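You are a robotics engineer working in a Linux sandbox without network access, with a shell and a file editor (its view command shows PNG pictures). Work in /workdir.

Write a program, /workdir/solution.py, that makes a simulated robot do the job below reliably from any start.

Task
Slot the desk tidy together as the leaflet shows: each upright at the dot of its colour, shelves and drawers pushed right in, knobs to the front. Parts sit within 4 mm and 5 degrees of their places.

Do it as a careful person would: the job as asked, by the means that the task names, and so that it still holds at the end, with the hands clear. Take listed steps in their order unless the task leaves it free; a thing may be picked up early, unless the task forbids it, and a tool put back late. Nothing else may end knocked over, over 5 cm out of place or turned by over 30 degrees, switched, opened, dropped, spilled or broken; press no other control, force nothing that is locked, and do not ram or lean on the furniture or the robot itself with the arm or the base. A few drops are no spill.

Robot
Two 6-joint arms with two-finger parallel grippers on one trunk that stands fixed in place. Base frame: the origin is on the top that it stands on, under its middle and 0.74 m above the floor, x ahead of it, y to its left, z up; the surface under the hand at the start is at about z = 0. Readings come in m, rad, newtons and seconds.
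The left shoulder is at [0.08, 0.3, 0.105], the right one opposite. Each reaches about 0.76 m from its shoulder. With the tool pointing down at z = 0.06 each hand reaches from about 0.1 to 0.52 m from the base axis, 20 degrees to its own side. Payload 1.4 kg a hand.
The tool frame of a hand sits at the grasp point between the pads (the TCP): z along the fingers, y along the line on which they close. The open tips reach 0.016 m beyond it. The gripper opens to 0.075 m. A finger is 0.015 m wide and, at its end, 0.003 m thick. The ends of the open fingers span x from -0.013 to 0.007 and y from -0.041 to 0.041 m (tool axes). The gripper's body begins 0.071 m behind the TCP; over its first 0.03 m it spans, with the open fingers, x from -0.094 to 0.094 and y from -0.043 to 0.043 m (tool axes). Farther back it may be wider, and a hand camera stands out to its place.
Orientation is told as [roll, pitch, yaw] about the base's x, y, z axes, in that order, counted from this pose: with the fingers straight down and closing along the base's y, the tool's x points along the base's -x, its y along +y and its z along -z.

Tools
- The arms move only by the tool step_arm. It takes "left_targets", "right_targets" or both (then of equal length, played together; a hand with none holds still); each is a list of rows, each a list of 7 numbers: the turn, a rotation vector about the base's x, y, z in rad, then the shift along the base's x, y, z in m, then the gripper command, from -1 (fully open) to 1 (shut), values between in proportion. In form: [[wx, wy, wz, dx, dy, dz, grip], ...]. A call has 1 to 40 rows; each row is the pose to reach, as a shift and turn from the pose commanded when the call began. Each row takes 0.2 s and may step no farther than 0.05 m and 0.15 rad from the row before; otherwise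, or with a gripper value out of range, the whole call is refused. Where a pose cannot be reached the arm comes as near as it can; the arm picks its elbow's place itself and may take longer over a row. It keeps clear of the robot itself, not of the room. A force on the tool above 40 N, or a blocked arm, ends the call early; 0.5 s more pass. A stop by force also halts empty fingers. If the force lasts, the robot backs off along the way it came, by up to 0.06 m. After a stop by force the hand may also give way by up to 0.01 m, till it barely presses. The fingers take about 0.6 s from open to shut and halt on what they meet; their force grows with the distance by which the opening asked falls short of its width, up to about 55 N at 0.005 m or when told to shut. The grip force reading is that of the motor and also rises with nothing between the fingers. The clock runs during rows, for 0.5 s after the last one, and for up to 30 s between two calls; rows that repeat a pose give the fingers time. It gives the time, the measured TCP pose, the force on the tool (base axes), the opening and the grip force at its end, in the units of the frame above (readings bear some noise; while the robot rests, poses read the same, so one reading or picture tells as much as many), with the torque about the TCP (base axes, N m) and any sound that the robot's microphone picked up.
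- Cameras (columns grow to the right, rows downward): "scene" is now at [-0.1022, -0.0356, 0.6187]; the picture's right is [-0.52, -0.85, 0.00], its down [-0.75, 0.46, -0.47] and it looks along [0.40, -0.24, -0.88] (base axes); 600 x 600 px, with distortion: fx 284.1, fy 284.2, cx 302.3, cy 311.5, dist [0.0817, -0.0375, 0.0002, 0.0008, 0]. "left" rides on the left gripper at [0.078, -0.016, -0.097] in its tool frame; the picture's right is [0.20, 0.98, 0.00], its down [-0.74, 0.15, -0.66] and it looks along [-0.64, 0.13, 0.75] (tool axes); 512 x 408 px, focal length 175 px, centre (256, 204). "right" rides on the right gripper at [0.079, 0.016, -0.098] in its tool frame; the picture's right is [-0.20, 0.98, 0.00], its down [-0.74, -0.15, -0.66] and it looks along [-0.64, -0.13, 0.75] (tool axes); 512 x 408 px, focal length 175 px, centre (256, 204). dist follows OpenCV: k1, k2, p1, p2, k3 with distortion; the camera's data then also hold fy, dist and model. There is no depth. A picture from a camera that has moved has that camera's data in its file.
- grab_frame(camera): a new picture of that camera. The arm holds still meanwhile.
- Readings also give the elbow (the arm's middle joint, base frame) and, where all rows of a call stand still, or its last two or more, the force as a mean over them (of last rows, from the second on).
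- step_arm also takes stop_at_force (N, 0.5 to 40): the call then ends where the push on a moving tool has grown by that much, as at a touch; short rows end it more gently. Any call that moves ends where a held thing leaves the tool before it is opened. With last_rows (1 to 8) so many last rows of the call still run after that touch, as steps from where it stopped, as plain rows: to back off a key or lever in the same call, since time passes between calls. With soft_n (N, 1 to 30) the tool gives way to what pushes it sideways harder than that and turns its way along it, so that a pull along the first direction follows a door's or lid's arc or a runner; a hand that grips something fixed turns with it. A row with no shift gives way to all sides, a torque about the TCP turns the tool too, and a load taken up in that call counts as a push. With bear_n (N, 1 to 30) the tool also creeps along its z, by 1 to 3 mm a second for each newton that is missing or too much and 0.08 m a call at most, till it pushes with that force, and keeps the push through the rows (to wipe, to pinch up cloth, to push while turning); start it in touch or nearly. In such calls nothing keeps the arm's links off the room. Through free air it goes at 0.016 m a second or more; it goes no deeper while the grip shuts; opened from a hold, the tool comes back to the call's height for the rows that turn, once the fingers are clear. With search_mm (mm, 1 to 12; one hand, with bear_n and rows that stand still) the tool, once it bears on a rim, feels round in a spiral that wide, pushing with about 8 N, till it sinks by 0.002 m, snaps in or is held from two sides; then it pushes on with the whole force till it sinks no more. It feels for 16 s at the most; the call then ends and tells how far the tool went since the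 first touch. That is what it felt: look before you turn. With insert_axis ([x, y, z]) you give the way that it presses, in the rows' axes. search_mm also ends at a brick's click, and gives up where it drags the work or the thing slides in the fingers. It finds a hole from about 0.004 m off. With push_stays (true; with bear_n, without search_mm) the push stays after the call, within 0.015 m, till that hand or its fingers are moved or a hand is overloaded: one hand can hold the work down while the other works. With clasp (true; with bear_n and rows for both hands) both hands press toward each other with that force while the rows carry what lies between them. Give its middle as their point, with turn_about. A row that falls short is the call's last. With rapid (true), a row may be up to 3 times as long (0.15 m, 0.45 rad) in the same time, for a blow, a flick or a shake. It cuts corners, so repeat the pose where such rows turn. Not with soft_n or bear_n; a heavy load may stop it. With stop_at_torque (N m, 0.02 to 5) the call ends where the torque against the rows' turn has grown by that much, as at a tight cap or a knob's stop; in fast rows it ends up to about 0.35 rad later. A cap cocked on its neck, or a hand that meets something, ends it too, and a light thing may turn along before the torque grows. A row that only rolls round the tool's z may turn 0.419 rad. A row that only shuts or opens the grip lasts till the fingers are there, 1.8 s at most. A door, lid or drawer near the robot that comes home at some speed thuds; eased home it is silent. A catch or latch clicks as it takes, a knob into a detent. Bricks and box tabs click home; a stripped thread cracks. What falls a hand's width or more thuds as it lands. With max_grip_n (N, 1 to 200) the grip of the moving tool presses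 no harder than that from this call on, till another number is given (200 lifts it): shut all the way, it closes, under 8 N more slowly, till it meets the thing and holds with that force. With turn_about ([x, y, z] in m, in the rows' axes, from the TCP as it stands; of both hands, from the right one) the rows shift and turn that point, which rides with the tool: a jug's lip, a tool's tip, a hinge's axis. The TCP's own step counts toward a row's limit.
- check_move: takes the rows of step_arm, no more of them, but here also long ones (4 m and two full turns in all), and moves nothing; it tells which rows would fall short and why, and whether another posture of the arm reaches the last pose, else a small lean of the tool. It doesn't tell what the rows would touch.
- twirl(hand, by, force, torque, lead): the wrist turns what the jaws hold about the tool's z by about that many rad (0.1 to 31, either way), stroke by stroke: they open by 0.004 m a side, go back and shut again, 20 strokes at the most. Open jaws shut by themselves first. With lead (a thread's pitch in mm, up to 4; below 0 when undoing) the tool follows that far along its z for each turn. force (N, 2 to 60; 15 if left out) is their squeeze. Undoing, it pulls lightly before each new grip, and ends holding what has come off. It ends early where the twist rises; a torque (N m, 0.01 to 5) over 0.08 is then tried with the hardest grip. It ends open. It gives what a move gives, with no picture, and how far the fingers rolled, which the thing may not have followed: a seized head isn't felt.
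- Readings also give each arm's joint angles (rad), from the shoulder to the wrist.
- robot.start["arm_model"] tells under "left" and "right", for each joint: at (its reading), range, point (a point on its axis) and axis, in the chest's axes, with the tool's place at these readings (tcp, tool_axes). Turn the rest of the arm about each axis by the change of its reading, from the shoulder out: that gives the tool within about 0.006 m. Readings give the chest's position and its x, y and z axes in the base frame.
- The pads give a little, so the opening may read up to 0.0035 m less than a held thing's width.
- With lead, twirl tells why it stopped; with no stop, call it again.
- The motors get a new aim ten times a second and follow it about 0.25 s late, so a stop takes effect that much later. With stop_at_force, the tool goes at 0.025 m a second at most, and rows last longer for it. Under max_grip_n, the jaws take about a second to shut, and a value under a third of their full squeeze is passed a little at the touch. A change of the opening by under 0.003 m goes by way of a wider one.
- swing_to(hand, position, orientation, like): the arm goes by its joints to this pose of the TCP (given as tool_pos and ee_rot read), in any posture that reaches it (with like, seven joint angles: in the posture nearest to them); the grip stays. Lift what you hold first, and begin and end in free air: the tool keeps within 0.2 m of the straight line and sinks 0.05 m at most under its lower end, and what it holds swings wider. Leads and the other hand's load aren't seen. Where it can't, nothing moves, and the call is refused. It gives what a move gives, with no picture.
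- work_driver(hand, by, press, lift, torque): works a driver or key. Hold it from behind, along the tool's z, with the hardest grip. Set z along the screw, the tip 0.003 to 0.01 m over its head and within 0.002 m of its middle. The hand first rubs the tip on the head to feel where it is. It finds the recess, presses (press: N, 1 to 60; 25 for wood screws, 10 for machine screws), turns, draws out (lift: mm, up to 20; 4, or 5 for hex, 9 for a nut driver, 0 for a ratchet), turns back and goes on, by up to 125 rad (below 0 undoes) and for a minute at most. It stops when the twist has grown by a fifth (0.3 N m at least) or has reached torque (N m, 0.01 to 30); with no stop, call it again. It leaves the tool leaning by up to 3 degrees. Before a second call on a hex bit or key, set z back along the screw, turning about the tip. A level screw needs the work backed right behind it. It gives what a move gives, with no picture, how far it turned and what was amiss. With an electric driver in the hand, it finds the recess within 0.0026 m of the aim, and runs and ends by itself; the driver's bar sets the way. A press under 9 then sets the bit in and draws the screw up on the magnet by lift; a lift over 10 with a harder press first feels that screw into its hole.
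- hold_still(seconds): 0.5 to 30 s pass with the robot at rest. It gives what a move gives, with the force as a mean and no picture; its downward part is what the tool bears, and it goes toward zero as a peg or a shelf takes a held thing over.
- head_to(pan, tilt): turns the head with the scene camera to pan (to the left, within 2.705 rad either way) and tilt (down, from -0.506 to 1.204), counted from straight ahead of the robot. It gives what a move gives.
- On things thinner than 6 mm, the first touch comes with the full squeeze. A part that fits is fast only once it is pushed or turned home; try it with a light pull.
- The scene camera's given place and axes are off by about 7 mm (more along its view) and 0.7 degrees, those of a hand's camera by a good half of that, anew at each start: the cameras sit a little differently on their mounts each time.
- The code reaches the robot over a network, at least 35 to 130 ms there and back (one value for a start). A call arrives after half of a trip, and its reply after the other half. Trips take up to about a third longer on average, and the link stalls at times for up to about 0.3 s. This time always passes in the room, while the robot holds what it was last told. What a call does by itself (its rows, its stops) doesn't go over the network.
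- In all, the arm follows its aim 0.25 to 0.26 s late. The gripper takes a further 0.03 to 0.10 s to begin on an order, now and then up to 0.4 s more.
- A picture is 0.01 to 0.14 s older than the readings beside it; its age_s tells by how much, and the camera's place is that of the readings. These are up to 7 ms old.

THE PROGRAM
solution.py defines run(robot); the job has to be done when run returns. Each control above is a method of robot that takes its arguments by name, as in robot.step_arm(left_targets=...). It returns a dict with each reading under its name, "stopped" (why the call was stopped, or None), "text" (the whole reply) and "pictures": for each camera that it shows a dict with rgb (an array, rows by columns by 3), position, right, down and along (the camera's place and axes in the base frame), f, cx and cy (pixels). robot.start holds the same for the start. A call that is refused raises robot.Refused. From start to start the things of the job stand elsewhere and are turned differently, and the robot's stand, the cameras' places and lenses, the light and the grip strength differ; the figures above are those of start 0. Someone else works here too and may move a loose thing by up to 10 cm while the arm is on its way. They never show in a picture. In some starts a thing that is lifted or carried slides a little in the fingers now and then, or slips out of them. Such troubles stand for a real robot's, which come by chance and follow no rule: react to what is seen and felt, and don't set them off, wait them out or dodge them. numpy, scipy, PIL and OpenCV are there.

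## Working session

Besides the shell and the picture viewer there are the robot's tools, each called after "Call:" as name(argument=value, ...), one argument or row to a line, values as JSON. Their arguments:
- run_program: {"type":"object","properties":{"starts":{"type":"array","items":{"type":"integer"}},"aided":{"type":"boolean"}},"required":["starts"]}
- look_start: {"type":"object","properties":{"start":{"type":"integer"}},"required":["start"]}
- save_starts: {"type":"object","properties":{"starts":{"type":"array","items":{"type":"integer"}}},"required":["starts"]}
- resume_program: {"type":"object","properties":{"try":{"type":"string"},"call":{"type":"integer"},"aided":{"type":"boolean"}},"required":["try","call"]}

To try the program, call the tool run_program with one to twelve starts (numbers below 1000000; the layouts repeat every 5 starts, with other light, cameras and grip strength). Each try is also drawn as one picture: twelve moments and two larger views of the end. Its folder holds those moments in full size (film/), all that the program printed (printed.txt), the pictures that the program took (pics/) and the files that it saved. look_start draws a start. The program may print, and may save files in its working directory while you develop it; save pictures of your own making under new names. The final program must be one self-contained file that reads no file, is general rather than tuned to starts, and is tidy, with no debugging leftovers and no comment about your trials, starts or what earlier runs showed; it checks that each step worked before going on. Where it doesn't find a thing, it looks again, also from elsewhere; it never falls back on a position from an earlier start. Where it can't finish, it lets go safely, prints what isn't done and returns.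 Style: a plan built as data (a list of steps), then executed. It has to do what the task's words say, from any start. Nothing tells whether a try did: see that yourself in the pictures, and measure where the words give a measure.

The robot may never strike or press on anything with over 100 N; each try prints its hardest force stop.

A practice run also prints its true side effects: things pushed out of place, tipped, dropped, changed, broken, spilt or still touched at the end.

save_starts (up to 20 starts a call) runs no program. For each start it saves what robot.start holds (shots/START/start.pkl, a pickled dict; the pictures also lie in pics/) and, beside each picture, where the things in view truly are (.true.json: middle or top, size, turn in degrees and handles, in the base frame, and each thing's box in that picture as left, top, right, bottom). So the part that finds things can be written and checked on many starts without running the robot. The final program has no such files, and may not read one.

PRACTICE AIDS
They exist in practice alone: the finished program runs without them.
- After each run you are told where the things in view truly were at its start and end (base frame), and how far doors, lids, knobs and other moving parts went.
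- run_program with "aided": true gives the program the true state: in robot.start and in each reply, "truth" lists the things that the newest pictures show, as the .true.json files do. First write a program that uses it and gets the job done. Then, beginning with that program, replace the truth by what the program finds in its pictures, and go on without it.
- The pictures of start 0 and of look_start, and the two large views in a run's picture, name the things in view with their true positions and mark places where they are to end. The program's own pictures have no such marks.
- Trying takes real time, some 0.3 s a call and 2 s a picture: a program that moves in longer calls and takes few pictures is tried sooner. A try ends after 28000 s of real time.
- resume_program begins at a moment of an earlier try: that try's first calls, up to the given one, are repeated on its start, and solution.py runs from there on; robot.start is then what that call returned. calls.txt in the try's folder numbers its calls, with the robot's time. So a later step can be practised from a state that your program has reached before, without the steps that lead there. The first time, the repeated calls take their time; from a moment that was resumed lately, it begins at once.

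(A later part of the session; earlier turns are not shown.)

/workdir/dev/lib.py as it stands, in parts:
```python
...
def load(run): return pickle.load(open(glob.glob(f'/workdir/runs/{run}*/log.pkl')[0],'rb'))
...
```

View /workdir/runs/035_start108/film.png

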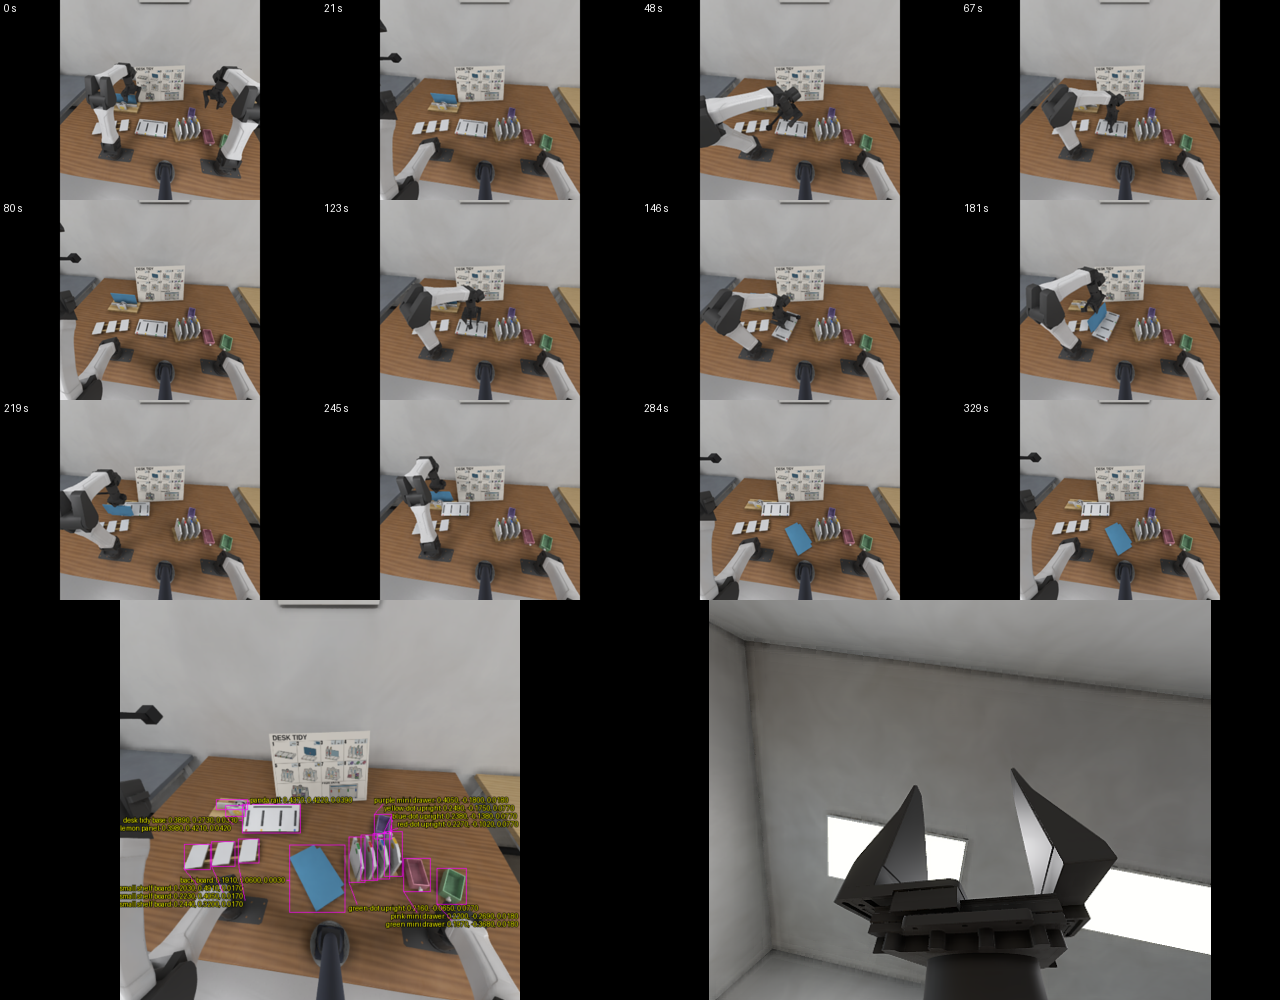

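```bash
cd /workdir; cut -c1-210 runs/035_start108/calls.txt | head -125; ls runs/035_start108/pics | grep png | tr '\n' ' '
```

```text
1 2.3 s step_arm
2 3.8 s step_arm
3 5.9 s step_arm
4 7.3 s step_arm
5 14.1 s step_arm
6 21.0 s step_arm
7 21.1 s grab_frame
8 31.9 s step_arm
9 32.2 s grab_frame
10 39.6 s step_arm
11 47.6 s step_arm
12 47.8 s grab_frame
13 55.2 s step_arm
14 58.0 s step_arm
15 58.2 s grab_frame
16 60.0 s step_arm
17 60.1 s grab_frame
18 61.3 s step_arm
19 62.9 s step_arm
20 64.3 s step_arm
21 66.2 s step_arm
22 67.0 s step_arm
23 68.1 s step_arm
24 69.7 s step_arm
25 71.0 s step_arm
26 79.7 s step_arm
27 79.8 s grab_frame
28 80.3 s grab_frame
29 88.1 s step_arm
30 88.2 s grab_frame
31 91.1 s step_arm
32 91.3 s grab_frame
33 94.3 s step_arm
34 94.4 s grab_frame
35 109.3 s step_arm
36 122.6 s step_arm
37 123.5 s step_arm
38 123.6 s grab_frame
39 125.4 s step_arm
40 125.5 s grab_frame
41 126.7 s step_arm
42 128.3 s step_arm
43 129.8 s step_arm
44 131.4 s step_arm
45 132.8 s step_arm
46 133.0 s grab_frame
47 138.1 s step_arm
48 138.3 s grab_frame
49 139.7 s step_arm
50 142.3 s step_arm
51 143.3 s step_arm
52 145.5 s step_arm
53 147.2 s step_arm
54 147.3 s grab_frame
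55 149.6 s grab_frame
56 151.8 s step_arm
57 160.6 s step_arm
58 161.7 s step_arm
59 161.8 s grab_frame
60 163.6 s step_arm
61 163.7 s grab_frame
62 164.9 s step_arm
63 165.9 s step_arm
64 169.2 s step_arm
65 170.6 s step_arm
66 172.2 s step_arm
67 173.5 s step_arm
68 173.6 s grab_frame
69 181.3 s step_arm
70 181.5 s grab_frame
71 182.9 s step_arm
72 184.0 s step_arm
73 185.0 s step_arm
74 186.1 s step_arm
75 187.8 s step_arm
76 195.0 s step_arm
77 195.2 s grab_frame
78 197.5 s step_arm
79 199.0 s step_arm
80 202.3 s step_arm
81 203.6 s step_arm
82 204.4 s step_arm
83 205.3 s step_arm
84 206.1 s step_arm
85 208.4 s step_arm
86 216.7 s step_arm
87 216.8 s grab_frame
88 218.5 s step_arm
89 220.0 s step_arm
90 229.0 s step_arm
91 231.3 s step_arm
92 231.4 s grab_frame
93 242.6 s step_arm
94 244.8 s step_arm
95 245.0 s grab_frame
96 247.3 s step_arm
97 248.7 s step_arm
98 252.9 s step_arm
99 261.6 s step_arm
100 261.7 s grab_frame
101 263.6 s step_arm
102 265.8 s step_arm
103 266.6 s step_arm
104 268.1 s step_arm
105 271.3 s step_arm
106 280.0 s step_arm
107 282.4 s step_arm
108 282.6 s grab_frame
109 284.1 s grab_frame
110 292.4 s step_arm
111 292.6 s grab_frame
112 296.9 s step_arm
113 297.1 s grab_frame
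114 304.7 s step_arm
115 313.4 s step_arm
116 314.6 s step_arm
117 314.8 s grab_frame
118 327.4 s step_arm
119 328.7 s step_arm
000_left.png 000_right.png 000_scene.png 010_scene.png 013_right.png 018_left.png 022_left.png 024_left.png 037_scene.png 038_scene.png 041_left.png 043_left.png 046_left.png 052_left.png 054_left.png 061_left.png 064_left.png 071_left.png 072_scene.png 077_left.png 079_left.png 087_left.png 090_left.png 098_left.png 109_left.png 116_scene.png 120_left.png 126_left.png 135_scene.png 136_scene.png 138_left.png 140_left.png 145_right.png 
```

```bash
cd /workdir; cat src/l_handle.py
```

```text
# ---------------------------------------------------------------- taking up and putting down

def drawn_back(hold, tool, clearance):
    """A tool pose at the part, drawn back until the fingertips are some mm clear of it."""
    way_out = hold.part.pose[:3, :3] @ hold.grip.way_out
    depth = min(np.max((hold.part.corners - tool[:3, 3]) @ way_out), 45 * MM)
    return hold.arm.link.eased(shift(*way_out * max(depth + (16 + clearance) * MM, 0)) @ tool)


def over(hold, clearance):
    return drawn_back(hold, hold.tool, clearance)


def check_grip(hold):
    if not hold.is_firm:
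        debug("grip", hold.arm.opening)
        raise Trouble(f"the {hold.part.name} is not between the fingers")


def refit_held(bench, hold, view):
    """Learns from a picture whether a part has slid down or swung round in the fingers; tells if it was found."""
    arm, part, fits = hold.arm, hold.part, []
    near_finger = [0, 1, 2] if arm.hand == "left" else [3, 4, 5]
    view.blind = view.covered(apply(arm.pose, gripper_lumps(arm.opening)[near_finger + [6, 7]]), 1)
    others = [thing.body for thing in bench.known() if thing is not part]
    taken, closing = arm.pose @ hold.first_seat, arm.pose[:3, 1]
    up = taken[:3, :3] @ hold.grip.way_out
    pads = frame(np.c_[cross(closing, up), closing, up], apply(arm.pose, 8 * MM * Z))
    for start, shifts, turns, reach in ((arm.pose @ hold.last_seat, (0.7, 0.4, 0.8), (0.5, 0.5, 0.5), 4),
                                        (at(*-3 * up) @ taken, (2, 0.4, 5), (0.5, 3, 0.5), 24),
                                        (at(*-5 * up) @ taken, (3, 0.5, 9), (0.7, 10, 0.7), 44)):
        fit = Fit(view, [(part.shape, start)], freedom(pads, shifts, turns), others, reach, HeldOutline)
        fits.append((fit.quality - 0.045 * len(fits), fit.motion @ start))
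        debug("  held", part.name, round(fit.quality, 2), fit.count, tw(inverse(pads) @ fits[-1][1] @ inverse(taken) @ pads))
        keep("held", view, [(part.shape, start)], others, fit)
        if len(fits) > 1 and max(quality for quality, _ in fits) > 0.62:
            break
    quality, pose = max(fits, key=itemgetter(0))
    if quality > 0.35:
        part.seat = inverse(arm.pose) @ pose
        if quality > fits[0][0]:
            hold.last_seat = part.seat
    return quality > 0.35


def close_in(bench, hold):
    """Brings the open fingers round a part; tells False if that has been moved or the hand cannot get there."""
    arm, part, root, expected = hold.arm, hold.part, hold.part.root, hold.part.pose
    arm.set_fingers(hold.grip.opening * MM)
    bench.reach(arm, over(hold, 35))
    if not bench.sight(arm, root):
        arm.shun(arm.link.joints(hold.tool))
        if root.carrier is None:
            bench.inspect(root)
        elif root.carrier is Ground:
            seek(bench, root)
        return False
    if apart(expected, part.pose) > 0.025:
        return False
    arm.glide(over(hold, 8))
    view = bench.sight(arm, root)
    if not view or apart(expected, part.pose) > 0.03:
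        return False
    if part is not root and not bench.refit(view, part, SEATED, 0.35):
        seek(bench, part)
        return False
    if arm.settle(over(hold, 6), tolerance=1.3 * MM) < 5 * MM:
        arm.glide(hold.tool, 0.005)
        if apart(arm.pose, hold.tool) < 10 * MM:
            return True
        arm.glide(over(hold, 8))
    arm.shun(arm.link.joints(hold.tool))
    return False


def pick(bench, hold):
    """Takes a part up, or out of the other hand; tells False if the hold has to be chosen anew."""
    arm, part, root = hold.arm, hold.part, hold.part.root
    try:
        if not close_in(bench, hold):
            return False
    except Trouble:
        arm.shun(arm.link.joints(hold.tool))
        raise
    arm.set_fingers(0)
    astray = pose_twist(inverse(arm.pose) @ hold.tool)
    debug("gripped", part.name, tw(twist_pose(astray)), arm.opening)
    hold.origin = bench.hold.origin if bench.hold else (part.carrier, part.seat)
    hold.first_seat = hold.last_seat = twist_pose(astray * (1, 0, 1, 0, 1, 0)) @ inverse(hold.grip.pose)
    if bench.hold and not hold.is_firm:
        arm.set_fingers(hold.grip.opening * MM)
        arm.glide(over(hold, 20))
        return False
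    if bench.hold:
        release(bench, arm, hold.first_seat)
    part.put(arm, hold.first_seat)
    bench.hold = hold
    check_grip(hold)
    lifted = at(z=hold.kind.lift) @ arm.pose
    arm.glide(between(arm.pose, lifted, 0.6), 0.004)
    arm.settle(arm.link.eased(lifted, 0), tolerance=4 * MM)
    bench.doubt.widen(root, (1, 1, 0.3))
    check_grip(hold)
    if not refit_held(bench, hold, arm.look()):
        raise Trouble(f"the {part.name} does not show in the hand")
    return True


def release(bench, carrier, seat):
    """Opens the fingers round the held part, which now sits in a carrier or on the table, and lifts them clear."""
    hold, bench.hold = bench.hold, None
    arm, part = hold.arm, hold.part
    arm.relax()
    if carrier is None:
        bench.stand(part, seat, 4)
    else:
        part.put(carrier, seat)
    arm.set_fingers(min(hold.grip.thickness + 10, hold.grip.opening) * MM)
    arm.glide(drawn_back(hold, arm.pose, 10), 0.006)


def set_down(bench, carrier, seat):
    """Puts the held part down in a carrier or on the table, feeling round a little if it stays up."""
    hold = bench.hold
    arm, part = hold.arm, hold.part

    def tool(x=0, y=0, z=0):
        return at(x, y, z) @ (seat if carrier is None else carrier.pose @ seat) @ inverse(part.seat)

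    bench.reach(arm, tool(z=hold.kind.lift))
    check_grip(hold)
    view = arm.look()
    if isinstance(carrier, Thing):
        bench.find(arm, view, carrier)
    refit_held(bench, hold, view)
    for x, y in ((0, 0), (1, 1), (-1, -1), (1, -1), (-1, 1)):
        arm.settle(arm.link.eased(tool(x, y, hold.kind.lift - 5)), tolerance=2 * MM)
        arm.glide(tool(x, y, -4), 0.003)
        if (arm.pose - tool())[2, 3] < 9 * MM:
            break
    release(bench, carrier, seat)
    bench.sight(arm, part.root)


def hold_out(bench, pose):
    """Takes the held part to a pose in the air."""
    hold = bench.hold
    bench.reach(hold.arm, pose @ inverse(hold.part.seat))
    check_grip(hold)
    refit_held(bench, hold, hold.arm.look())


def put_away(bench):
    """Puts the held part back where it came from, or else on the table: upright, or as it hangs from the hand."""
    hold, choices = bench.hold, [bench.hold.origin]
    for carrier, lie in ((None, np.eye(4)), (Ground, grip_pose((0, 0, 0), 90, 0) @ hold.part.seat)):
        places = table_places(bench, hold.part, lie)
        rooms = hand_room(hold.arm, places @ inverse(hold.part.seat))
        choices += [(carrier, pose) for pose in places[np.argsort(-rooms)[:30:10]]]
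    for carrier, seat in choices:
        pose = seat if carrier is None else carrier.pose @ seat
        if bench.hold and hold.is_firm and is_clear(bench, hold, pose[None], -4 * MM):
            with suppress(Trouble):
                set_down(bench, carrier, seat)


def place_base(bench, step):
    """Carries the base to where the hands have room for all steps."""
    for _ in range(4):
        goal = best_base_pose(bench)
        hold, pose = best_carry(bench, goal)
        if pick(bench, hold):
            set_down(bench, None, pose)
            if apart(pose, goal) < 0.02 and rehearse(bench, bench.base.pose, SCANT / 2):
                return
    raise Trouble("the base cannot be brought within reach")


def fetch(bench, step):
    """Takes up a part for a step, by way of another place or hand if it cannot go straight to the tidy."""
    for _ in range(10):
        moves = (best_move(bench, step, least, least < ENOUGH) for least in (ENOUGH, SCANT / 4, SCANT))
        move = next(filter(None, moves), None)
        if move is None:
            raise Trouble(f"no hand can bring the {step.parts[0]} to its place")
        hold, interlude = move
        if pick(bench, hold):
            if interlude is None:
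                return
            interlude()
    raise Trouble(f"the {step.parts[0]} cannot be taken up")
```

```bash
cd /workdir; cat src/k_choose.py
```

```text
# ---------------------------------------------------------------- choosing hands, grips and places

AMPLE, ENOUGH, SCANT = 0.02, 0.0, -0.04
FARTHEST = 0.45


@dataclass(eq=False)
class Hold:
    """A hand and its grip on a part, and how deep the part can be held in its slot.

    Once the part is taken, origin is the carrier and seat that it came from. first_seat is its pose in the hand
    as it was taken, and last_seat that after it last slid.
    """

    arm: Arm
    part: Thing
    kind: Kind
    grip: Grip
    depth: float = 0
    origin: tuple = None
    first_seat: np.ndarray = None
    last_seat: np.ndarray = None
    troubles: int = 0

    @property
    def is_firm(self):
        return abs(self.arm.opening / MM - self.grip.thickness + 0.7) < min(2.5, self.grip.thickness / 2)

    @property
    def tool(self):
        """The tool's pose for taking the part from where it stands."""
        return self.part.pose @ self.grip.pose


def built_before(bench, step):
    """What stands in the base when a step comes up, in the base's frame."""
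    earlier = [(bench.things[done.parts[0]].shape.hull, done.home) for done in FITTINGS[:FITTINGS.index(step)]]
    return [(bench.base.shape.hull, np.eye(4)), *earlier]


@cache
def held_depths(bench, step):
    """For each grip: how far the part can go in before the fingers, opened a little, would meet the tidy."""
    kind, depths = step.kind, np.r_[0:step.kind.depth:2, step.kind.depth]
    found = []
    for grip in kind.grips:
        skin = apply(grip.pose, gripper_skin(grip.thickness + 8))
        gaps = gaps_to(built_before(bench, step), np.array([apply(step.seat(depth), skin) for depth in depths])).min(0)
        found.append(np.r_[-1, depths][np.argmin(np.r_[gaps, 0] > 2.5 * MM)])
    return found


def standing_poses(pose, kind):
    """The part's poses that the hand has to reach exactly to take it up or put it down."""
    return np.stack([pose, at(z=kind.lift / 2) @ pose], axis=-3)


def fitting_poses(step, depth):
    """The part's seats that the hand has to reach, for each corner that may lead: tilted before the mouth, and in."""
    return np.array([[step.seat(-step.kind.run_up, corner), step.seat(0), step.seat(depth)]
                     for corner in step.kind.corners[:2]])


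def rooms_at(bench, grips, poses):
    """The least room that each hand has with each grip over the last axis of some poses of a part."""
    return np.array([[hand_room(arm, poses @ grip.pose).min(-1) for grip in grips] for arm in bench.arms])


def is_clear(bench, hold, poses, margin, but=()):
    """Whether the open hand stays off everything else at some poses of the part."""
    sweep = Sweep(hold.arm, bench.obstacles([hold.part, hold.arm, *but]), hold.grip.opening * MM)
    return sweep.gaps(hold.arm.link.joints(poses @ hold.grip.pose)).min() > margin


def takings(bench, part, kind, grips, but=()):
    """The room that each hand has with each grip to take a part from where it stands; -1 where it cannot."""
    poses, margin = standing_poses(part.pose, kind), -1.5 * MM if part.carrier is Ground else MM
    rooms = rooms_at(bench, grips, poses)
    for (a, g), room in np.ndenumerate(rooms):
        hold = Hold(bench.arms[a], part, kind, grips[g])
        if room <= SCANT or part.carrier is hold.arm or not is_clear(bench, hold, poses, margin, but):
            rooms[a, g] = -1
        elif part.root.carrier is not None:
            rooms[a, g] = min(room, hand_room(hold.arm, over(hold, 35)) + 0.03)
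    return rooms


def fittings(bench, step, bases):
    """The room that each hand has with each grip to fit a part, for some poses of the base."""
    return np.hstack([rooms_at(bench, [grip], bases[:, None, None] @ fitting_poses(step, depth)).max(-1)
                      - (depth < step.kind.least_hold)
                      for grip, depth in zip(step.kind.grips, held_depths(bench, step))])


def merit(grips, taking, putting):
    """How good each hand and grip is (first two axes): its least room, counted less for later grips."""
    rank = np.arange(len(grips))[:, None] / len(grips)
    room = np.minimum(np.minimum(taking[..., None], putting) + 0.02, [[grip.worth] for grip in grips])
    return np.minimum(room, room * (1 - 0.3 * rank))


def best_hold(bench, step, parts, least, anywhere=False):
    """The best way to take one of some parts from where it stands (or from anywhere) into its place."""
    kind, options = step.kind, []
    fitting = fittings(bench, step, bench.base.pose[None])
    for part in parts:
        taking = np.ones(fitting.shape[:2]) if anywhere else takings(bench, part, kind, kind.grips)
        options += [(score, Hold(bench.arms[a], part, kind, kind.grips[g], held_depths(bench, step)[g]))
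                    for (a, g, _), score in np.ndenumerate(merit(kind.grips, taking, fitting)) if score > least]
    for (hold,) in best_first(options):
        poses = bench.base.pose @ fitting_poses(step, hold.depth)[:, :2]
        roomiest = poses[hand_room(hold.arm, poses @ hold.grip.pose).min(1).argmax()]
        if is_clear(bench, hold, roomiest, 4 * MM + least / 5, bench.arms):
            debug("hold", step.title, hold.part.name, hold.arm.hand, [g is hold.grip for g in kind.grips].index(True), hold.depth)
            return hold
    return None


def table_poses(bench, shape, xs, headings):
    """Poses for a shape on what surely is table: between the arms' stands, or between things that stand on it."""
    ys = np.concatenate([(-0.38, 0.38), *(thing.corners[:, 1] for thing in bench.standing())])
    rows = grid(xs, np.arange(ys.min(), ys.max(), xs[1] - xs[0]), headings * DEG)
    poses = frames(about(2, rows[:, 2]), rows * (1, 1, 0))
    reach = apply_each(poses, shape.hull.corners)[..., 1]
    return poses[(reach.min(1) > ys.min()) & (reach.max(1) < ys.max())]


def gaps_round(bench, poses, points, but):
    """How far some points of a thing would stay from all else and from the table's back, for each of some poses."""
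    placed = apply_each(poses, points)
    return np.minimum(gaps_to(bench.obstacles(but), placed).min(0), FARTHEST + 0.01 - placed[..., 0].max(1))


WORKING_AREA = Hull(np.r_[grid((-111, 111), (-58, 58), (0, 20)), grid((-105, 105), [-150], (25, 60))] * MM)


def table_places(bench, part, lie=np.eye(4)):
    """Free poses on the table for a part that lies in some way, clear of the room that is needed round the base."""
    poses = table_poses(bench, part.shape, np.arange(0.15, 0.42, 0.02), np.arange(-135, -44, 22.5)) @ lie
    poses[:, 2, 3] -= apply_each(poses, part.shape.hull.corners)[..., 2].min(1)
    poses = poses[gaps_round(bench, poses, part.shape.hull.dots(0.02), [part]) > 0.025]
    return poses[WORKING_AREA.distance(apply(inverse(bench.base.pose), poses[:, :3, 3])) > 0.07]


def stopovers(bench, part, kind):
    """Free places, as (carrier, seat), where a part can be put down and taken up anew."""
    if kind is SHELF:
        places = [(bench.things["shelf rest"], at(x, 0, 14)) for x in (-88, 0, 88)]
        places += [(bench.things[name], at(x, y, 20)) for name, y in (("long holder", -33), ("short holder", -28))
                   for x in (-45, 0, 45)]
        points = part.shape.hull.dots(0.01)
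        return [(carrier, seat) for carrier, seat in places
                if gaps_round(bench, (carrier.pose @ seat)[None], points, [part, carrier])[0] > 0.015]
    return [(None, pose) for pose in table_places(bench, part)] if kind is DRAWER else []


def best_stopover(bench, step, parts, spare_grips, least):
    """A hold on one of some parts, and the putting down after which it can be taken to its place."""
    kind, options = step.kind, []
    fitting = fittings(bench, step, bench.base.pose[None])
    for part in parts:
        places = stopovers(bench, part, kind)
        if not places:
            continue
        grips = [*kind.grips, *spare_grips]
        poses = np.array([seat if carrier is None else carrier.pose @ seat for carrier, seat in places])
        there = rooms_at(bench, grips, standing_poses(poses, kind))
        onward = np.minimum(there[:, :len(kind.grips)] - 0.02, fitting + 0.02).max((0, 1))
        score = merit(grips, takings(bench, part, kind, grips), np.minimum(there, onward) - 0.02)
        score = np.minimum(score, score * (1 - 0.5 * norm(poses[:, :3, 3] - part.pose[:3, 3])))
        options += [(score[a, g, p], Hold(bench.arms[a], part, kind, grips[g]), places[p], poses[p])
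                    for a, g, p in np.argwhere(score > least)]
    for hold, place, pose in best_first(options)[:60]:
        with supposing(bench):
            hold.part.put(*place)
            if (is_clear(bench, hold, standing_poses(pose, kind), MM, place[:1])
                    and best_hold(bench, step, [hold.part], least)):
                debug("stopover", hold.part.name, hold.arm.hand, tw(pose))
                return hold, partial(set_down, bench, *place)
    return None


def meeting_poses(bench, part):
    """Free poses for a part in the air between the arms, none of them far from upright."""
    rotations = Rotation.random(8000, random_state=0).as_matrix()
    rotations = rotations[rotations[:, 2, 2] > 0.6]
    middles = np.random.default_rng(0).uniform((0.22, -0.2, 0.12), (0.42, 0.2, 0.32), (len(rotations), 3))
    poses = frames(rotations, middles) @ shift(*-part.shape.middle)
    return poses[gaps_round(bench, poses, part.shape.hull.dots(0.03), [part, *bench.arms]) > 0.035]


def hands_apart(first, second):
    """How far from each other two hands stay, with two grips on a part, while one of them comes or goes."""
    ways = [inverse(first.pose) @ at(*np.multiply(second.way_out, back)) @ second.pose for back in (0, 20, 40)]
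    skins = apply_each(np.array(ways), gripper_skin(second.opening))
    return gaps_to([(hull, np.eye(4)) for hull in gripper_hulls(first.thickness + 10)], skins).min()


def best_handover(bench, step, part, grips, least):
    """A hold on a part, and the holding out after which the other hand can take it on.

    The other hand had best take it straight to its place; it may also pass it back once, or put it down.
    """
    kind, poses, options = step.kind, meeting_poses(bench, part), []
    may_relay = part.carrier not in bench.arms
    onward = np.minimum(rooms_at(bench, kind.grips, standing_poses(poses, kind)),
                        fittings(bench, step, bench.base.pose[None]))
    for (a, g), taking in np.ndenumerate(takings(bench, part, kind, grips)):
        if taking > least:
            hold, gaps = Hold(bench.arms[a], part, kind, grips[g]), [hands_apart(grips[g], grip) for grip in kind.grips]
            giving = np.minimum(hand_room(hold.arm, poses @ hold.grip.pose), 0.4)
            passing = np.minimum(onward[1 - a], 10 * np.c_[gaps] - 0.04).max(0).clip(min=0 if may_relay else -1)
            scores = np.minimum(np.minimum(giving, passing), min(taking + 0.06, hold.grip.worth))
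            scores += 0.1 * (giving + min(taking, hold.grip.worth) - np.abs(poses[:, 1, 3]))
            options += [(scores[p], hold, poses[p]) for p in np.argsort(-scores)[:4] if giving[p] > AMPLE]
    for hold, pose in best_first(options)[:24]:
        with supposing(bench):
            hold.arm.joints, hold.arm.opening = hold.arm.solve(pose @ hold.grip.pose), hold.grip.thickness * MM
            part.put(hold.arm, inverse(hold.grip.pose))
            if is_clear(bench, hold, pose[None], 0.025) and best_move(bench, step, AMPLE, may_relay):
                debug("handover", part.name, hold.arm.hand, tw(pose), "grip", tw(hold.grip.pose), hold.grip.thickness)
                return hold, partial(hold_out, bench, pose)
    return None


def best_detour(bench, step, part, least):
    """A hold on a part that stands or lies awkwardly, and what to do with it so that it can be taken anew."""
    kind, grips = step.kind, pinches(step.kind, part.shape)
    grips = [grip for grip, rooms in zip(grips, takings(bench, part, kind, grips).T) if rooms.max() > SCANT]
    return (best_stopover(bench, step, [part], grips, ENOUGH)
            or best_handover(bench, step, part, [*kind.grips, *kind.spare_grips, *grips], least))


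def best_move(bench, step, least, with_detours):
    """The next move for a step: a hold, and what to do with it first or None if the part can go straight in."""
    parts = bench.loose(step.parts)
    parts = [part for part in parts if part.carrier in bench.arms] or parts
    if hold := best_hold(bench, step, parts, least):
        return hold, None
    if not best_hold(bench, step, parts[:1], least, anywhere=True):
        return None
    detours = (best_detour(bench, step, part, least) for part in parts if with_detours)
    return best_stopover(bench, step, parts, step.kind.spare_grips, least) or next(filter(None, detours), None)


@contextmanager
def supposing(bench):
    """Lets things and arms be moved in thought only."""
    before = [(thing, dict(vars(thing))) for thing in (*bench.things.values(), *bench.arms)]
    try:
        yield
    finally:
        for thing, state in before:
            vars(thing).update(state)


def fingertip_pushes(bench, step, part, depth, least):
    """Hands and tool poses (in the part's frame) with which the shut fingertips can push it from a depth to home."""
    kind, way, options = step.kind, step.kind.end[:3, 2], []
    seats = np.array([step.seat(depth - 12), step.seat((depth + kind.depth) / 2), step.seat(kind.depth + 1)])
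    for facing, lean, roll in product(range(0, 360, 30), range(0, 61, 10), (0, 45, -45, 90, -90)):
        tool = grip_pose(kind.push_at - 5 * Z * kind.slides_level, facing, lean) @ spin(z=roll * DEG) @ at(z=-16)
        tip = apply(tool, grid((-6, 6), (-3, 3), [16]) * MM)
        tool = shift(*way * (np.dot(kind.push_at, way) * MM - (tip @ way).max())) @ tool
        for arm in bench.arms:
            room = hand_room(arm, bench.base.pose @ seats @ tool).min()
            if room > least + 0.04:
                options.append((min(room, 0.2) + 0.15 * tool[:3, 2] @ way - 0.0004 * abs(roll), arm, tool))
    shank = gripper_skin(0)[gripper_skin(0)[:, 2] < 0]
    for arm, tool in best_first(options):
        joints = arm.link.joints(bench.base.pose @ seats @ tool)
        if (part.shape.hull.distance(apply(tool, shank)).min() > -MM
                and Sweep(arm, bench.obstacles([part]), 0).gaps(joints).min() > 2 * MM):
            debug("push", arm.hand, tool[:3, 2], tool[:3, 0])
            yield arm, tool


def rehearse(bench, pose, least):
    """Whether all parts could be fitted with the base at a pose, the hands having some least room."""
    with supposing(bench):
        bench.base.put(None, pose)
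        for step in FITTINGS:
            hold, interlude = best_move(bench, step, least, least < ENOUGH) or (None, None)
            if interlude:
                hold = best_hold(bench, step, [hold.part], least, anywhere=True)
            if hold is None:
                debug("rehearsal fails", step.title, tw(pose))
                return False
            hold.part.put(bench.base, step.home)
            if hold.depth < step.kind.depth and not any(fingertip_pushes(bench, step, hold.part, hold.depth, least)):
                debug("rehearsal fails to push", step.title, tw(pose))
                return False
    return True


def step_scores(bench, poses):
    """For each step and each of some poses of the base: roughly how much room the hands would have."""
    scores, gone = [], [bench.base]
    for step in FITTINGS:
        kind, fitting, parts = step.kind, fittings(bench, step, poses), bench.loose(step.parts)
        taking = np.array([takings(bench, part, kind, [*kind.grips, *kind.spare_grips], gone) for part in parts])
        score = merit(kind.grips, taking[..., :len(kind.grips)].max(0), fitting).max((0, 1))
        if kind.spare_grips:
            share = np.where(taking.max(2).min(0) > 0, 0.6, 0.35)
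            score = np.maximum(score, (share[:, None] * fitting.max(1).clip(max=0.3)).max(0) - 0.02)
        scores.append(np.maximum(score, 0.2 * fitting.max((0, 1)).clip(max=0.3) - 0.1 - (fitting.max((0, 1)) < AMPLE)))
        gone += parts
    return np.array(scores)


def base_poses(bench, points, margin):
    """Poses on the table at which some points of the base stay free, and how far these are from other things."""
    poses = table_poses(bench, bench.base.shape, np.arange(0.22, 0.4, 0.015), np.arange(-172.5, 1, 7.5))
    poses = poses[gaps_round(bench, poses, points[::12], [bench.base]) > margin]
    gaps = gaps_round(bench, poses, points, [bench.base])
    return poses[gaps > margin], gaps[gaps > margin]


def carries(bench, poses):
    """For each of some poses: the best hold for carrying the base there, and how good that is."""
    putting = rooms_at(bench, BASE.grips, standing_poses(poses, BASE))
    merits = merit(BASE.grips, takings(bench, bench.base, BASE, BASE.grips), putting).reshape(-1, len(poses))
    holds = [Hold(arm, bench.base, BASE, grip) for arm in bench.arms for grip in BASE.grips]
    return [holds[index] for index in merits.argmax(0)], merits.max(0)


def best_base_pose(bench):
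    """A free pose for the base at which the hands have most room for all steps."""
    poses, gaps = base_poses(bench, WORKING_AREA.dots(0.02), 0.01)
    scores = step_scores(bench, poses)
    total = scores.min(0) + 0.3 * scores.mean(0) + np.minimum(gaps, 0.03) - 0.03 * (carries(bench, poses)[1] < 0.03)
    total -= 0.15 * np.array([apart(bench.base.pose, pose) for pose in poses])
    best = []
    while len(best) < 14 and total.max(initial=-1) > -0.15:
        best.append(total.argmax())
        distances = np.array([apart(poses[best[-1]], pose) for pose in poses])
        total -= np.where(distances < 0.03, 9, 0.03 * (distances < 0.1))
    for least, index in product((AMPLE, ENOUGH, SCANT / 2), best):
        debug("base pose", tw(poses[index]), round(gaps[index], 3), scores[:, index])
        if rehearse(bench, poses[index], least):
            return poses[index]
    raise Trouble("there is no place for the base at which the hands reach all parts")


def best_carry(bench, goal):
    """A hold on the base and the pose to carry it to: a goal, or else a free one on the way there."""
    poses = np.r_[goal[None], base_poses(bench, bench.base.shape.hull.dots(0.02), 0.02)[0]]
    holds, merits = carries(bench, poses)
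    index = np.argmin([apart(pose, goal) for pose in poses] + (merits < 0.03) + 9 * (merits < 0))
    debug("carry", holds[index].arm.hand, round(merits[index], 2), tw(poses[index]))
    if merits[index] < 0:
        raise Trouble("no hand can carry the base")
    return holds[index], poses[index]
```

```bash
cd /workdir; python3 - <<'EOF'
import cv2, numpy as np, json
d='runs/035_start108/pics/'
names=['018_left','022_left','024_left','052_left','054_left','061_left','064_left','071_left','077_left','079_left','087_left','090_left','098_left','109_left','120_left','126_left']
ims=[]
for n in names:
    im=cv2.imread(d+n+'.png'); cv2.putText(im,n,(5,20),0,0.7,(0,255,255),2); ims.append(im)
    j=json.load(open(d+n+'.json')); print(n,{k:j[k] for k in j if k in('position','along')})
rows=[np.hstack(ims[k:k+4]) for k in range(0,16,4)]
cv2.imwrite('v/m108.png',np.vstack(rows))
EOF
ls runs/035_start108/film
```

```text
018_left {'position': [0.145, 0.1918, 0.1962], 'along': [0.6683, -0.4802, -0.5682]}
022_left {'position': [0.1654, 0.098, 0.1687], 'along': [0.641, 0.1226, -0.7578]}
024_left {'position': [0.1671, 0.098, 0.1442], 'along': [0.6344, 0.123, -0.7632]}
052_left {'position': [0.1703, 0.0976, 0.1721], 'along': [0.6139, 0.1363, -0.7775]}
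054_left {'position': [0.1669, 0.0967, 0.1434], 'along': [0.6454, 0.131, -0.7525]}
061_left {'position': [0.1664, 0.0937, 0.1484], 'along': [0.6316, 0.1332, -0.7638]}
064_left {'position': [0.2604, 0.0733, 0.1462], 'along': [0.0287, 0.6738, -0.7384]}
071_left {'position': [0.264, 0.074, 0.1465], 'along': [0.034, 0.6391, -0.7683]}
077_left {'position': [0.4278, 0.4668, 0.2712], 'along': [0.2367, -0.6163, -0.7511]}
079_left {'position': [0.4355, 0.4763, 0.247], 'along': [0.175, -0.6338, -0.7534]}
087_left {'position': [0.4405, 0.4768, 0.2122], 'along': [0.1374, -0.6354, -0.7599]}
090_left {'position': [0.2033, 0.2267, 0.2562], 'along': [0.5858, -0.1008, -0.8041]}
098_left {'position': [0.4558, 0.4667, 0.234], 'along': [0.1794, -0.6759, -0.7148]}
109_left {'position': [0.3083, 0.46, 0.2397], 'along': [0.1405, -0.6259, -0.7671]}
120_left {'position': [0.4404, 0.516, 0.2404], 'along': [0.1838, -0.64, -0.7461]}
126_left {'position': [0.235, 0.1472, 0.2223], 'along': [-0.2716, -0.6112, -0.7434]}
00_0s.png
01_21s.png
02_48s.png
03_67s.png
04_80s.png
05_123s.png
06_146s.png
07_181s.png
08_219s.png
09_245s.png
10_284s.png
11_329s.png
```

View /workdir/v/m108.png

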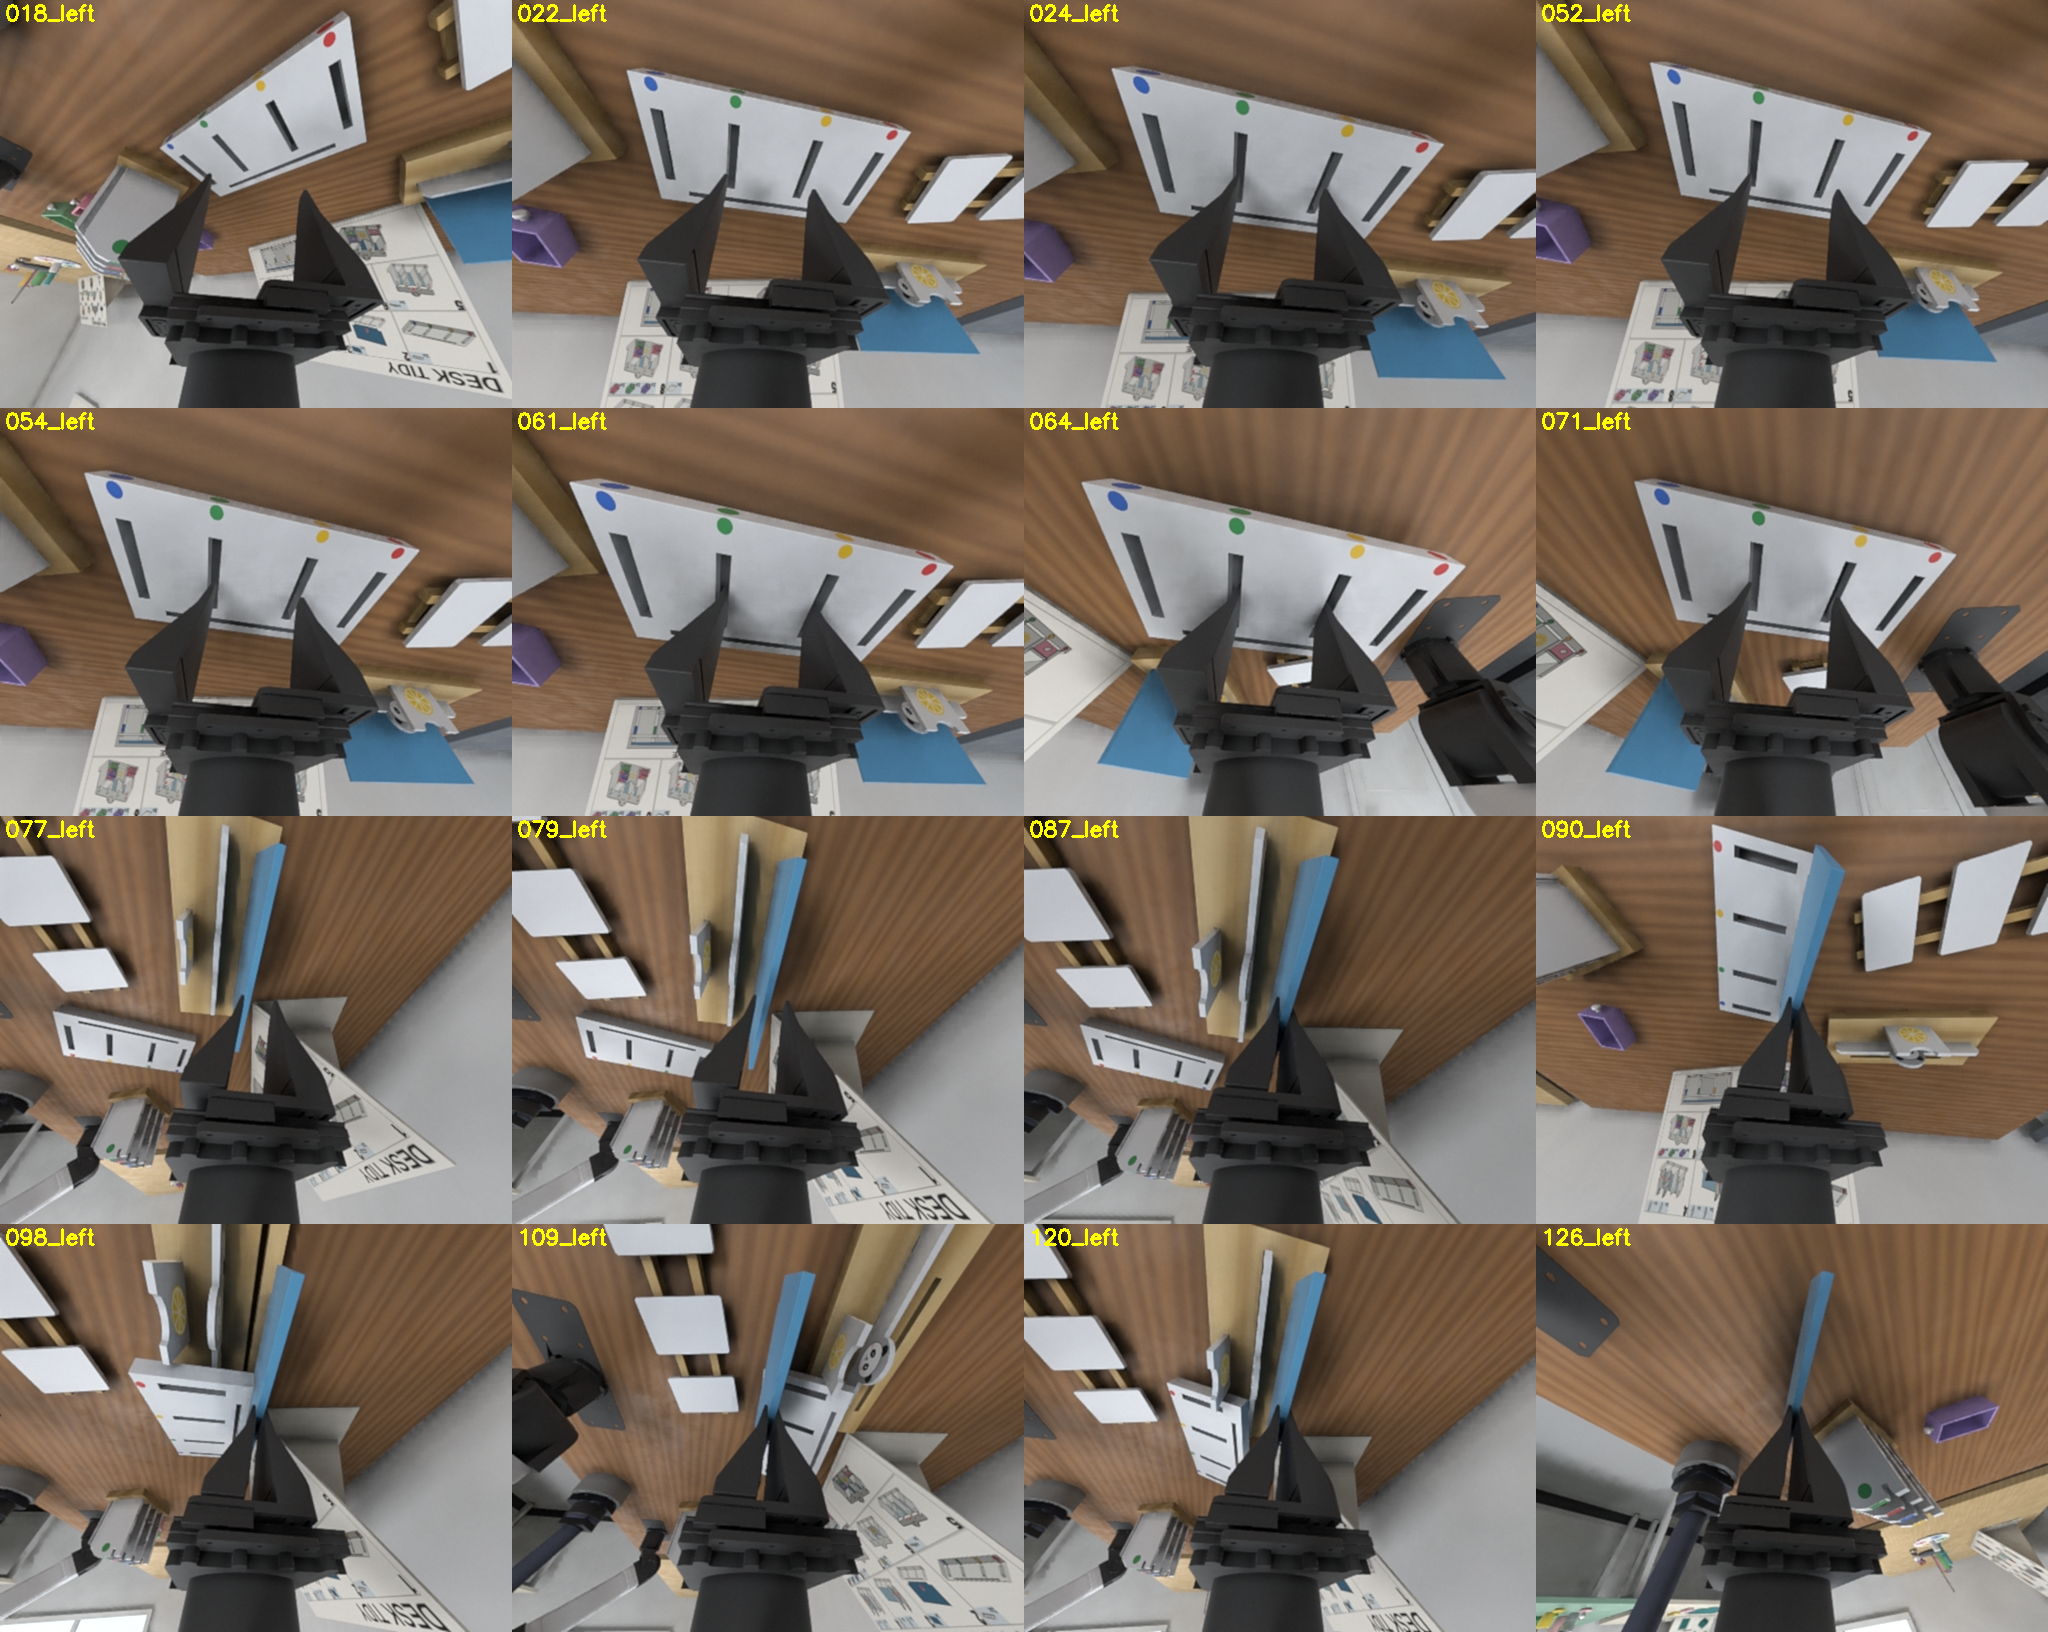

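```bash
cd /workdir; cat src/g_arm.py
```

```text
# ---------------------------------------------------------------- moving an arm

WIDEST, BLOCKED = 0.075, 0.01


class Trouble(Exception):
    """A step cannot go on as it was meant to."""


class Blocked(Trouble):
    """An arm has met something that does not give way."""


class Arm:
    """One arm, steered by its joints. told is the linkage as the robot takes it, link as the pictures teach it.

    aim is the command, less the arm's sag. way tells in which direction each joint last moved, and
    shunned lists postures that did not work.
    """

    def __init__(self, robot, hand):
        self.robot, self.hand = robot, hand
        self.told, self.link = Linkage(hand), Linkage(hand)
        self.take(robot.start)
        self.aim, self.way = self.joints, np.zeros(6)
        self.width, self.shunned = self.opening, np.empty((0, 6))
        self.given_mount = inverse(self.pose) @ View(robot.start["pictures"][hand]).read
        self.mount, self.calibrated = self.given_mount, False

    def take(self, reply):
        rotation = Rotation.from_euler("xyz", reply[self.hand + "_ee_rot"]).as_matrix() @ TOOL_DOWN
        self.joints = self.told.joints(frame(rotation, reply[self.hand + "_tool_pos"]))
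        self.opening = reply[self.hand + "_opening"]
        self.force = np.array(reply[self.hand + "_contact_force"])
        self.reply = reply

    @property
    def pose(self):
        return self.link.pose(self.joints)

    @property
    def camera(self):
        return self.pose @ self.mount

    @property
    def twists(self):
        return self.link.corrections(self.joints)

    @property
    def give(self):
        """Twists for how far the camera may be bent away from its pose in free air."""
        return np.c_[freedom(self.camera, 0.7, 0.1), self.link.twists(self.joints) * 0.2 * DEG]

    def correct(self, amounts):
        self.link.correct(amounts)

    def shun(self, joints):
        self.shunned = np.vstack([self.shunned, joints])

    def send(self, commands):
        """Plays rows of joint angles; tells whether they all ran."""
        commands = list(np.clip(commands, JOINT_RANGE[0] + 0.005, JOINT_RANGE[1] - 0.005))
        while commands:
            rows = [self.aim]
            while commands and len(rows) <= 40:
                step = pose_twist(inverse(self.told.pose(rows[-1])) @ self.told.pose(commands[0]))
                size = max(norm(step[:3]) / 0.042, norm(step[3:]) / 0.13)
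                rows.append(commands.pop(0) if size <= 1 else rows[-1] + (commands[0] - rows[-1]) / np.ceil(size))
            start, *poses = self.told.pose(np.array(rows))
            grip = np.clip(1 - 2 * self.width / WIDEST, -1, 1)
            targets = [[*turn_vector(pose @ inverse(start)), *(pose - start)[:3, 3], grip] for pose in poses]
            try:
                self.take(self.robot.step_arm(**{self.hand + "_targets": np.array(targets).tolist()}))
            except self.robot.Refused as refusal:
                raise Trouble(f"the {self.hand} arm refuses a move") from refusal
            self.aim = rows[-1]
            trace(self)
            if self.reply["stopped"] or "out of reach" in self.reply["text"]:
                self.shun(self.aim)
                self.aim, self.way = self.joints, np.zeros(6)
            if self.reply["stopped"]:
                return False
        return True

    def follow(self, path):
        """Goes along rows of joint angles, leading each joint by what its friction swallows."""
        commands, before = [], self.joints
        for joints in path:
            onward = (joints - before) * self.way > 0
            moving = onward | (np.abs(joints - before) > 1.2e-3)
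            self.way = np.where(moving, np.sign(joints - before), self.way)
            before = np.where(moving, joints, before)
            commands.append(joints + self.way * self.link.friction(joints))
        return self.send(commands + commands[-1:])

    def move(self, path):
        """Follows a path through free air, and learns the sag from where the joints come to rest."""
        if not self.follow(path):
            raise Blocked(f"the {self.hand} arm was stopped on its way")
        self.aim = np.where(self.way != 0, self.joints + self.way * self.link.friction(self.joints), self.aim)

    def solve(self, poses):
        joints = self.link.joints(np.array(poses))
        if leeway(joints).min() < -0.08:
            raise Trouble(f"the {self.hand} arm cannot reach there")
        return joints

    def straight(self, pose, step=0.008):
        """Joint angles along the straight line to a pose."""
        start = self.pose
        twist = pose_twist(inverse(start) @ pose)
        count = 1 + int(max(norm(twist[:3]), 0.2 * norm(twist[3:])) / step)
        return self.solve([between(start, pose, (k + 1) / count) for k in range(count)])

    def glide(self, pose, step=0.008):
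        self.move(self.straight(pose, step))

    def settle(self, pose, point=(0, 0, 0), tolerance=0.9 * MM):
        """In free air: goes straight to a pose, and again until a point of the tool is there; gives the miss."""
        for try_number in range(4):
            self.glide(pose)
            miss = max(norm(apply(self.pose, point) - apply(pose, point)), 0.12 * turn_between(pose, self.pose))
            debug("  settle", (self.link.joints(pose) - self.joints) * 1000, self.way, round(miss / MM, 2))
            if miss < tolerance or (try_number and miss > BLOCKED):
                break
        return miss

    def press(self, poses, point, forces):
        """In touch: goes on from the first of some poses, the soft joints wound up to push at a point of the tool."""
        path, commands = self.solve(poses), []
        for before, joints, force in zip(path, path[1:], forces[1:]):
            giving = np.linalg.solve(self.link.twists(joints), np.r_[force * 0.3 * MM, 0, 0, 0])
            lead = np.clip((joints - before + giving) / 6e-4, -1, 1) * self.link.friction(joints)
            commands.append(joints + lead + force @ self.link.levers(joints, point) / STIFFNESS)
        self.way = np.zeros(6)
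        if not self.send(commands + commands[-1:]):
            raise Blocked(f"the {self.hand} arm was stopped")

    def relax(self):
        self.way = np.zeros(6)
        self.send([self.joints] * 2)

    def set_fingers(self, width):
        if width != self.width:
            self.width = width
            self.send([self.aim] * 3)

    def find_fingers(self, view):
        """Learns from a picture of the open fingers where the camera truly sits."""
        view.pose = self.given_mount
        fingers = [(Wires(finger_lines(self.hand, self.opening)), np.eye(4))]
        fit = Fit(view, fingers, freedom(view.pose, (3, 3, 5), 0.3), reach=30)
        debug("fingers", self.hand, round(fit.quality, 2), tw(inverse(view.pose) @ inverse(fit.motion) @ view.pose))
        if fit.quality > 0.6:
            self.mount, self.calibrated = inverse(fit.motion) @ self.given_mount, True

    def look(self):
        view = View(self.robot.grab_frame(camera=self.hand)["pictures"][self.hand])
        self.joints = self.told.joints(view.read @ inverse(self.given_mount))
        if not self.calibrated and self.opening > 0.06:
            self.find_fingers(view)
        view.pose = self.camera
        view.blind = view.covered(apply(self.pose, gripper_lumps(self.opening)), 1)
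        return view

    def hulls(self):
        pose, places = self.link.unfold(self.joints)
        links = [rod(first, last, LINK_RADIUS) for first, last in zip(places, places[1:])]
        hand = [*gripper_hulls(round(self.opening / MM)), rod(self.mount[:3, 3], CAMERA_STALK, CAMERA_RADIUS)]
        return [(hull, np.eye(4)) for hull in links] + [(hull, pose) for hull in hand] + [self.link.column]

    def covers(self, view, rim):
        """The pixels of another camera's picture that this arm may hide."""
        return view.covered([apply(pose, hull.corners) for hull, pose in self.hulls()], rim)


class Head:
    """The scene camera, with what the pictures teach about how it sits."""

    def __init__(self, robot, arms):
        self.robot, self.arms = robot, arms
        self.read, self.fix = np.eye(4), np.eye(4)

    @property
    def camera(self):
        return self.read @ self.fix

    @property
    def twists(self):
        return freedom(self.camera, 1, 1)

    @property
    def give(self):
        return freedom(self.camera, 0.7, 0.1)

    def correct(self, amounts):
        self.fix = self.fix @ twist_pose(amounts * np.repeat((MM, DEG), 3))

    def look(self):
        view = View(self.robot.grab_frame(camera="scene")["pictures"]["scene"])
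        self.read = view.read
        view.pose = self.camera
        view.blind = np.any([arm.covers(view, 4) for arm in self.arms], axis=0)
        return view
```

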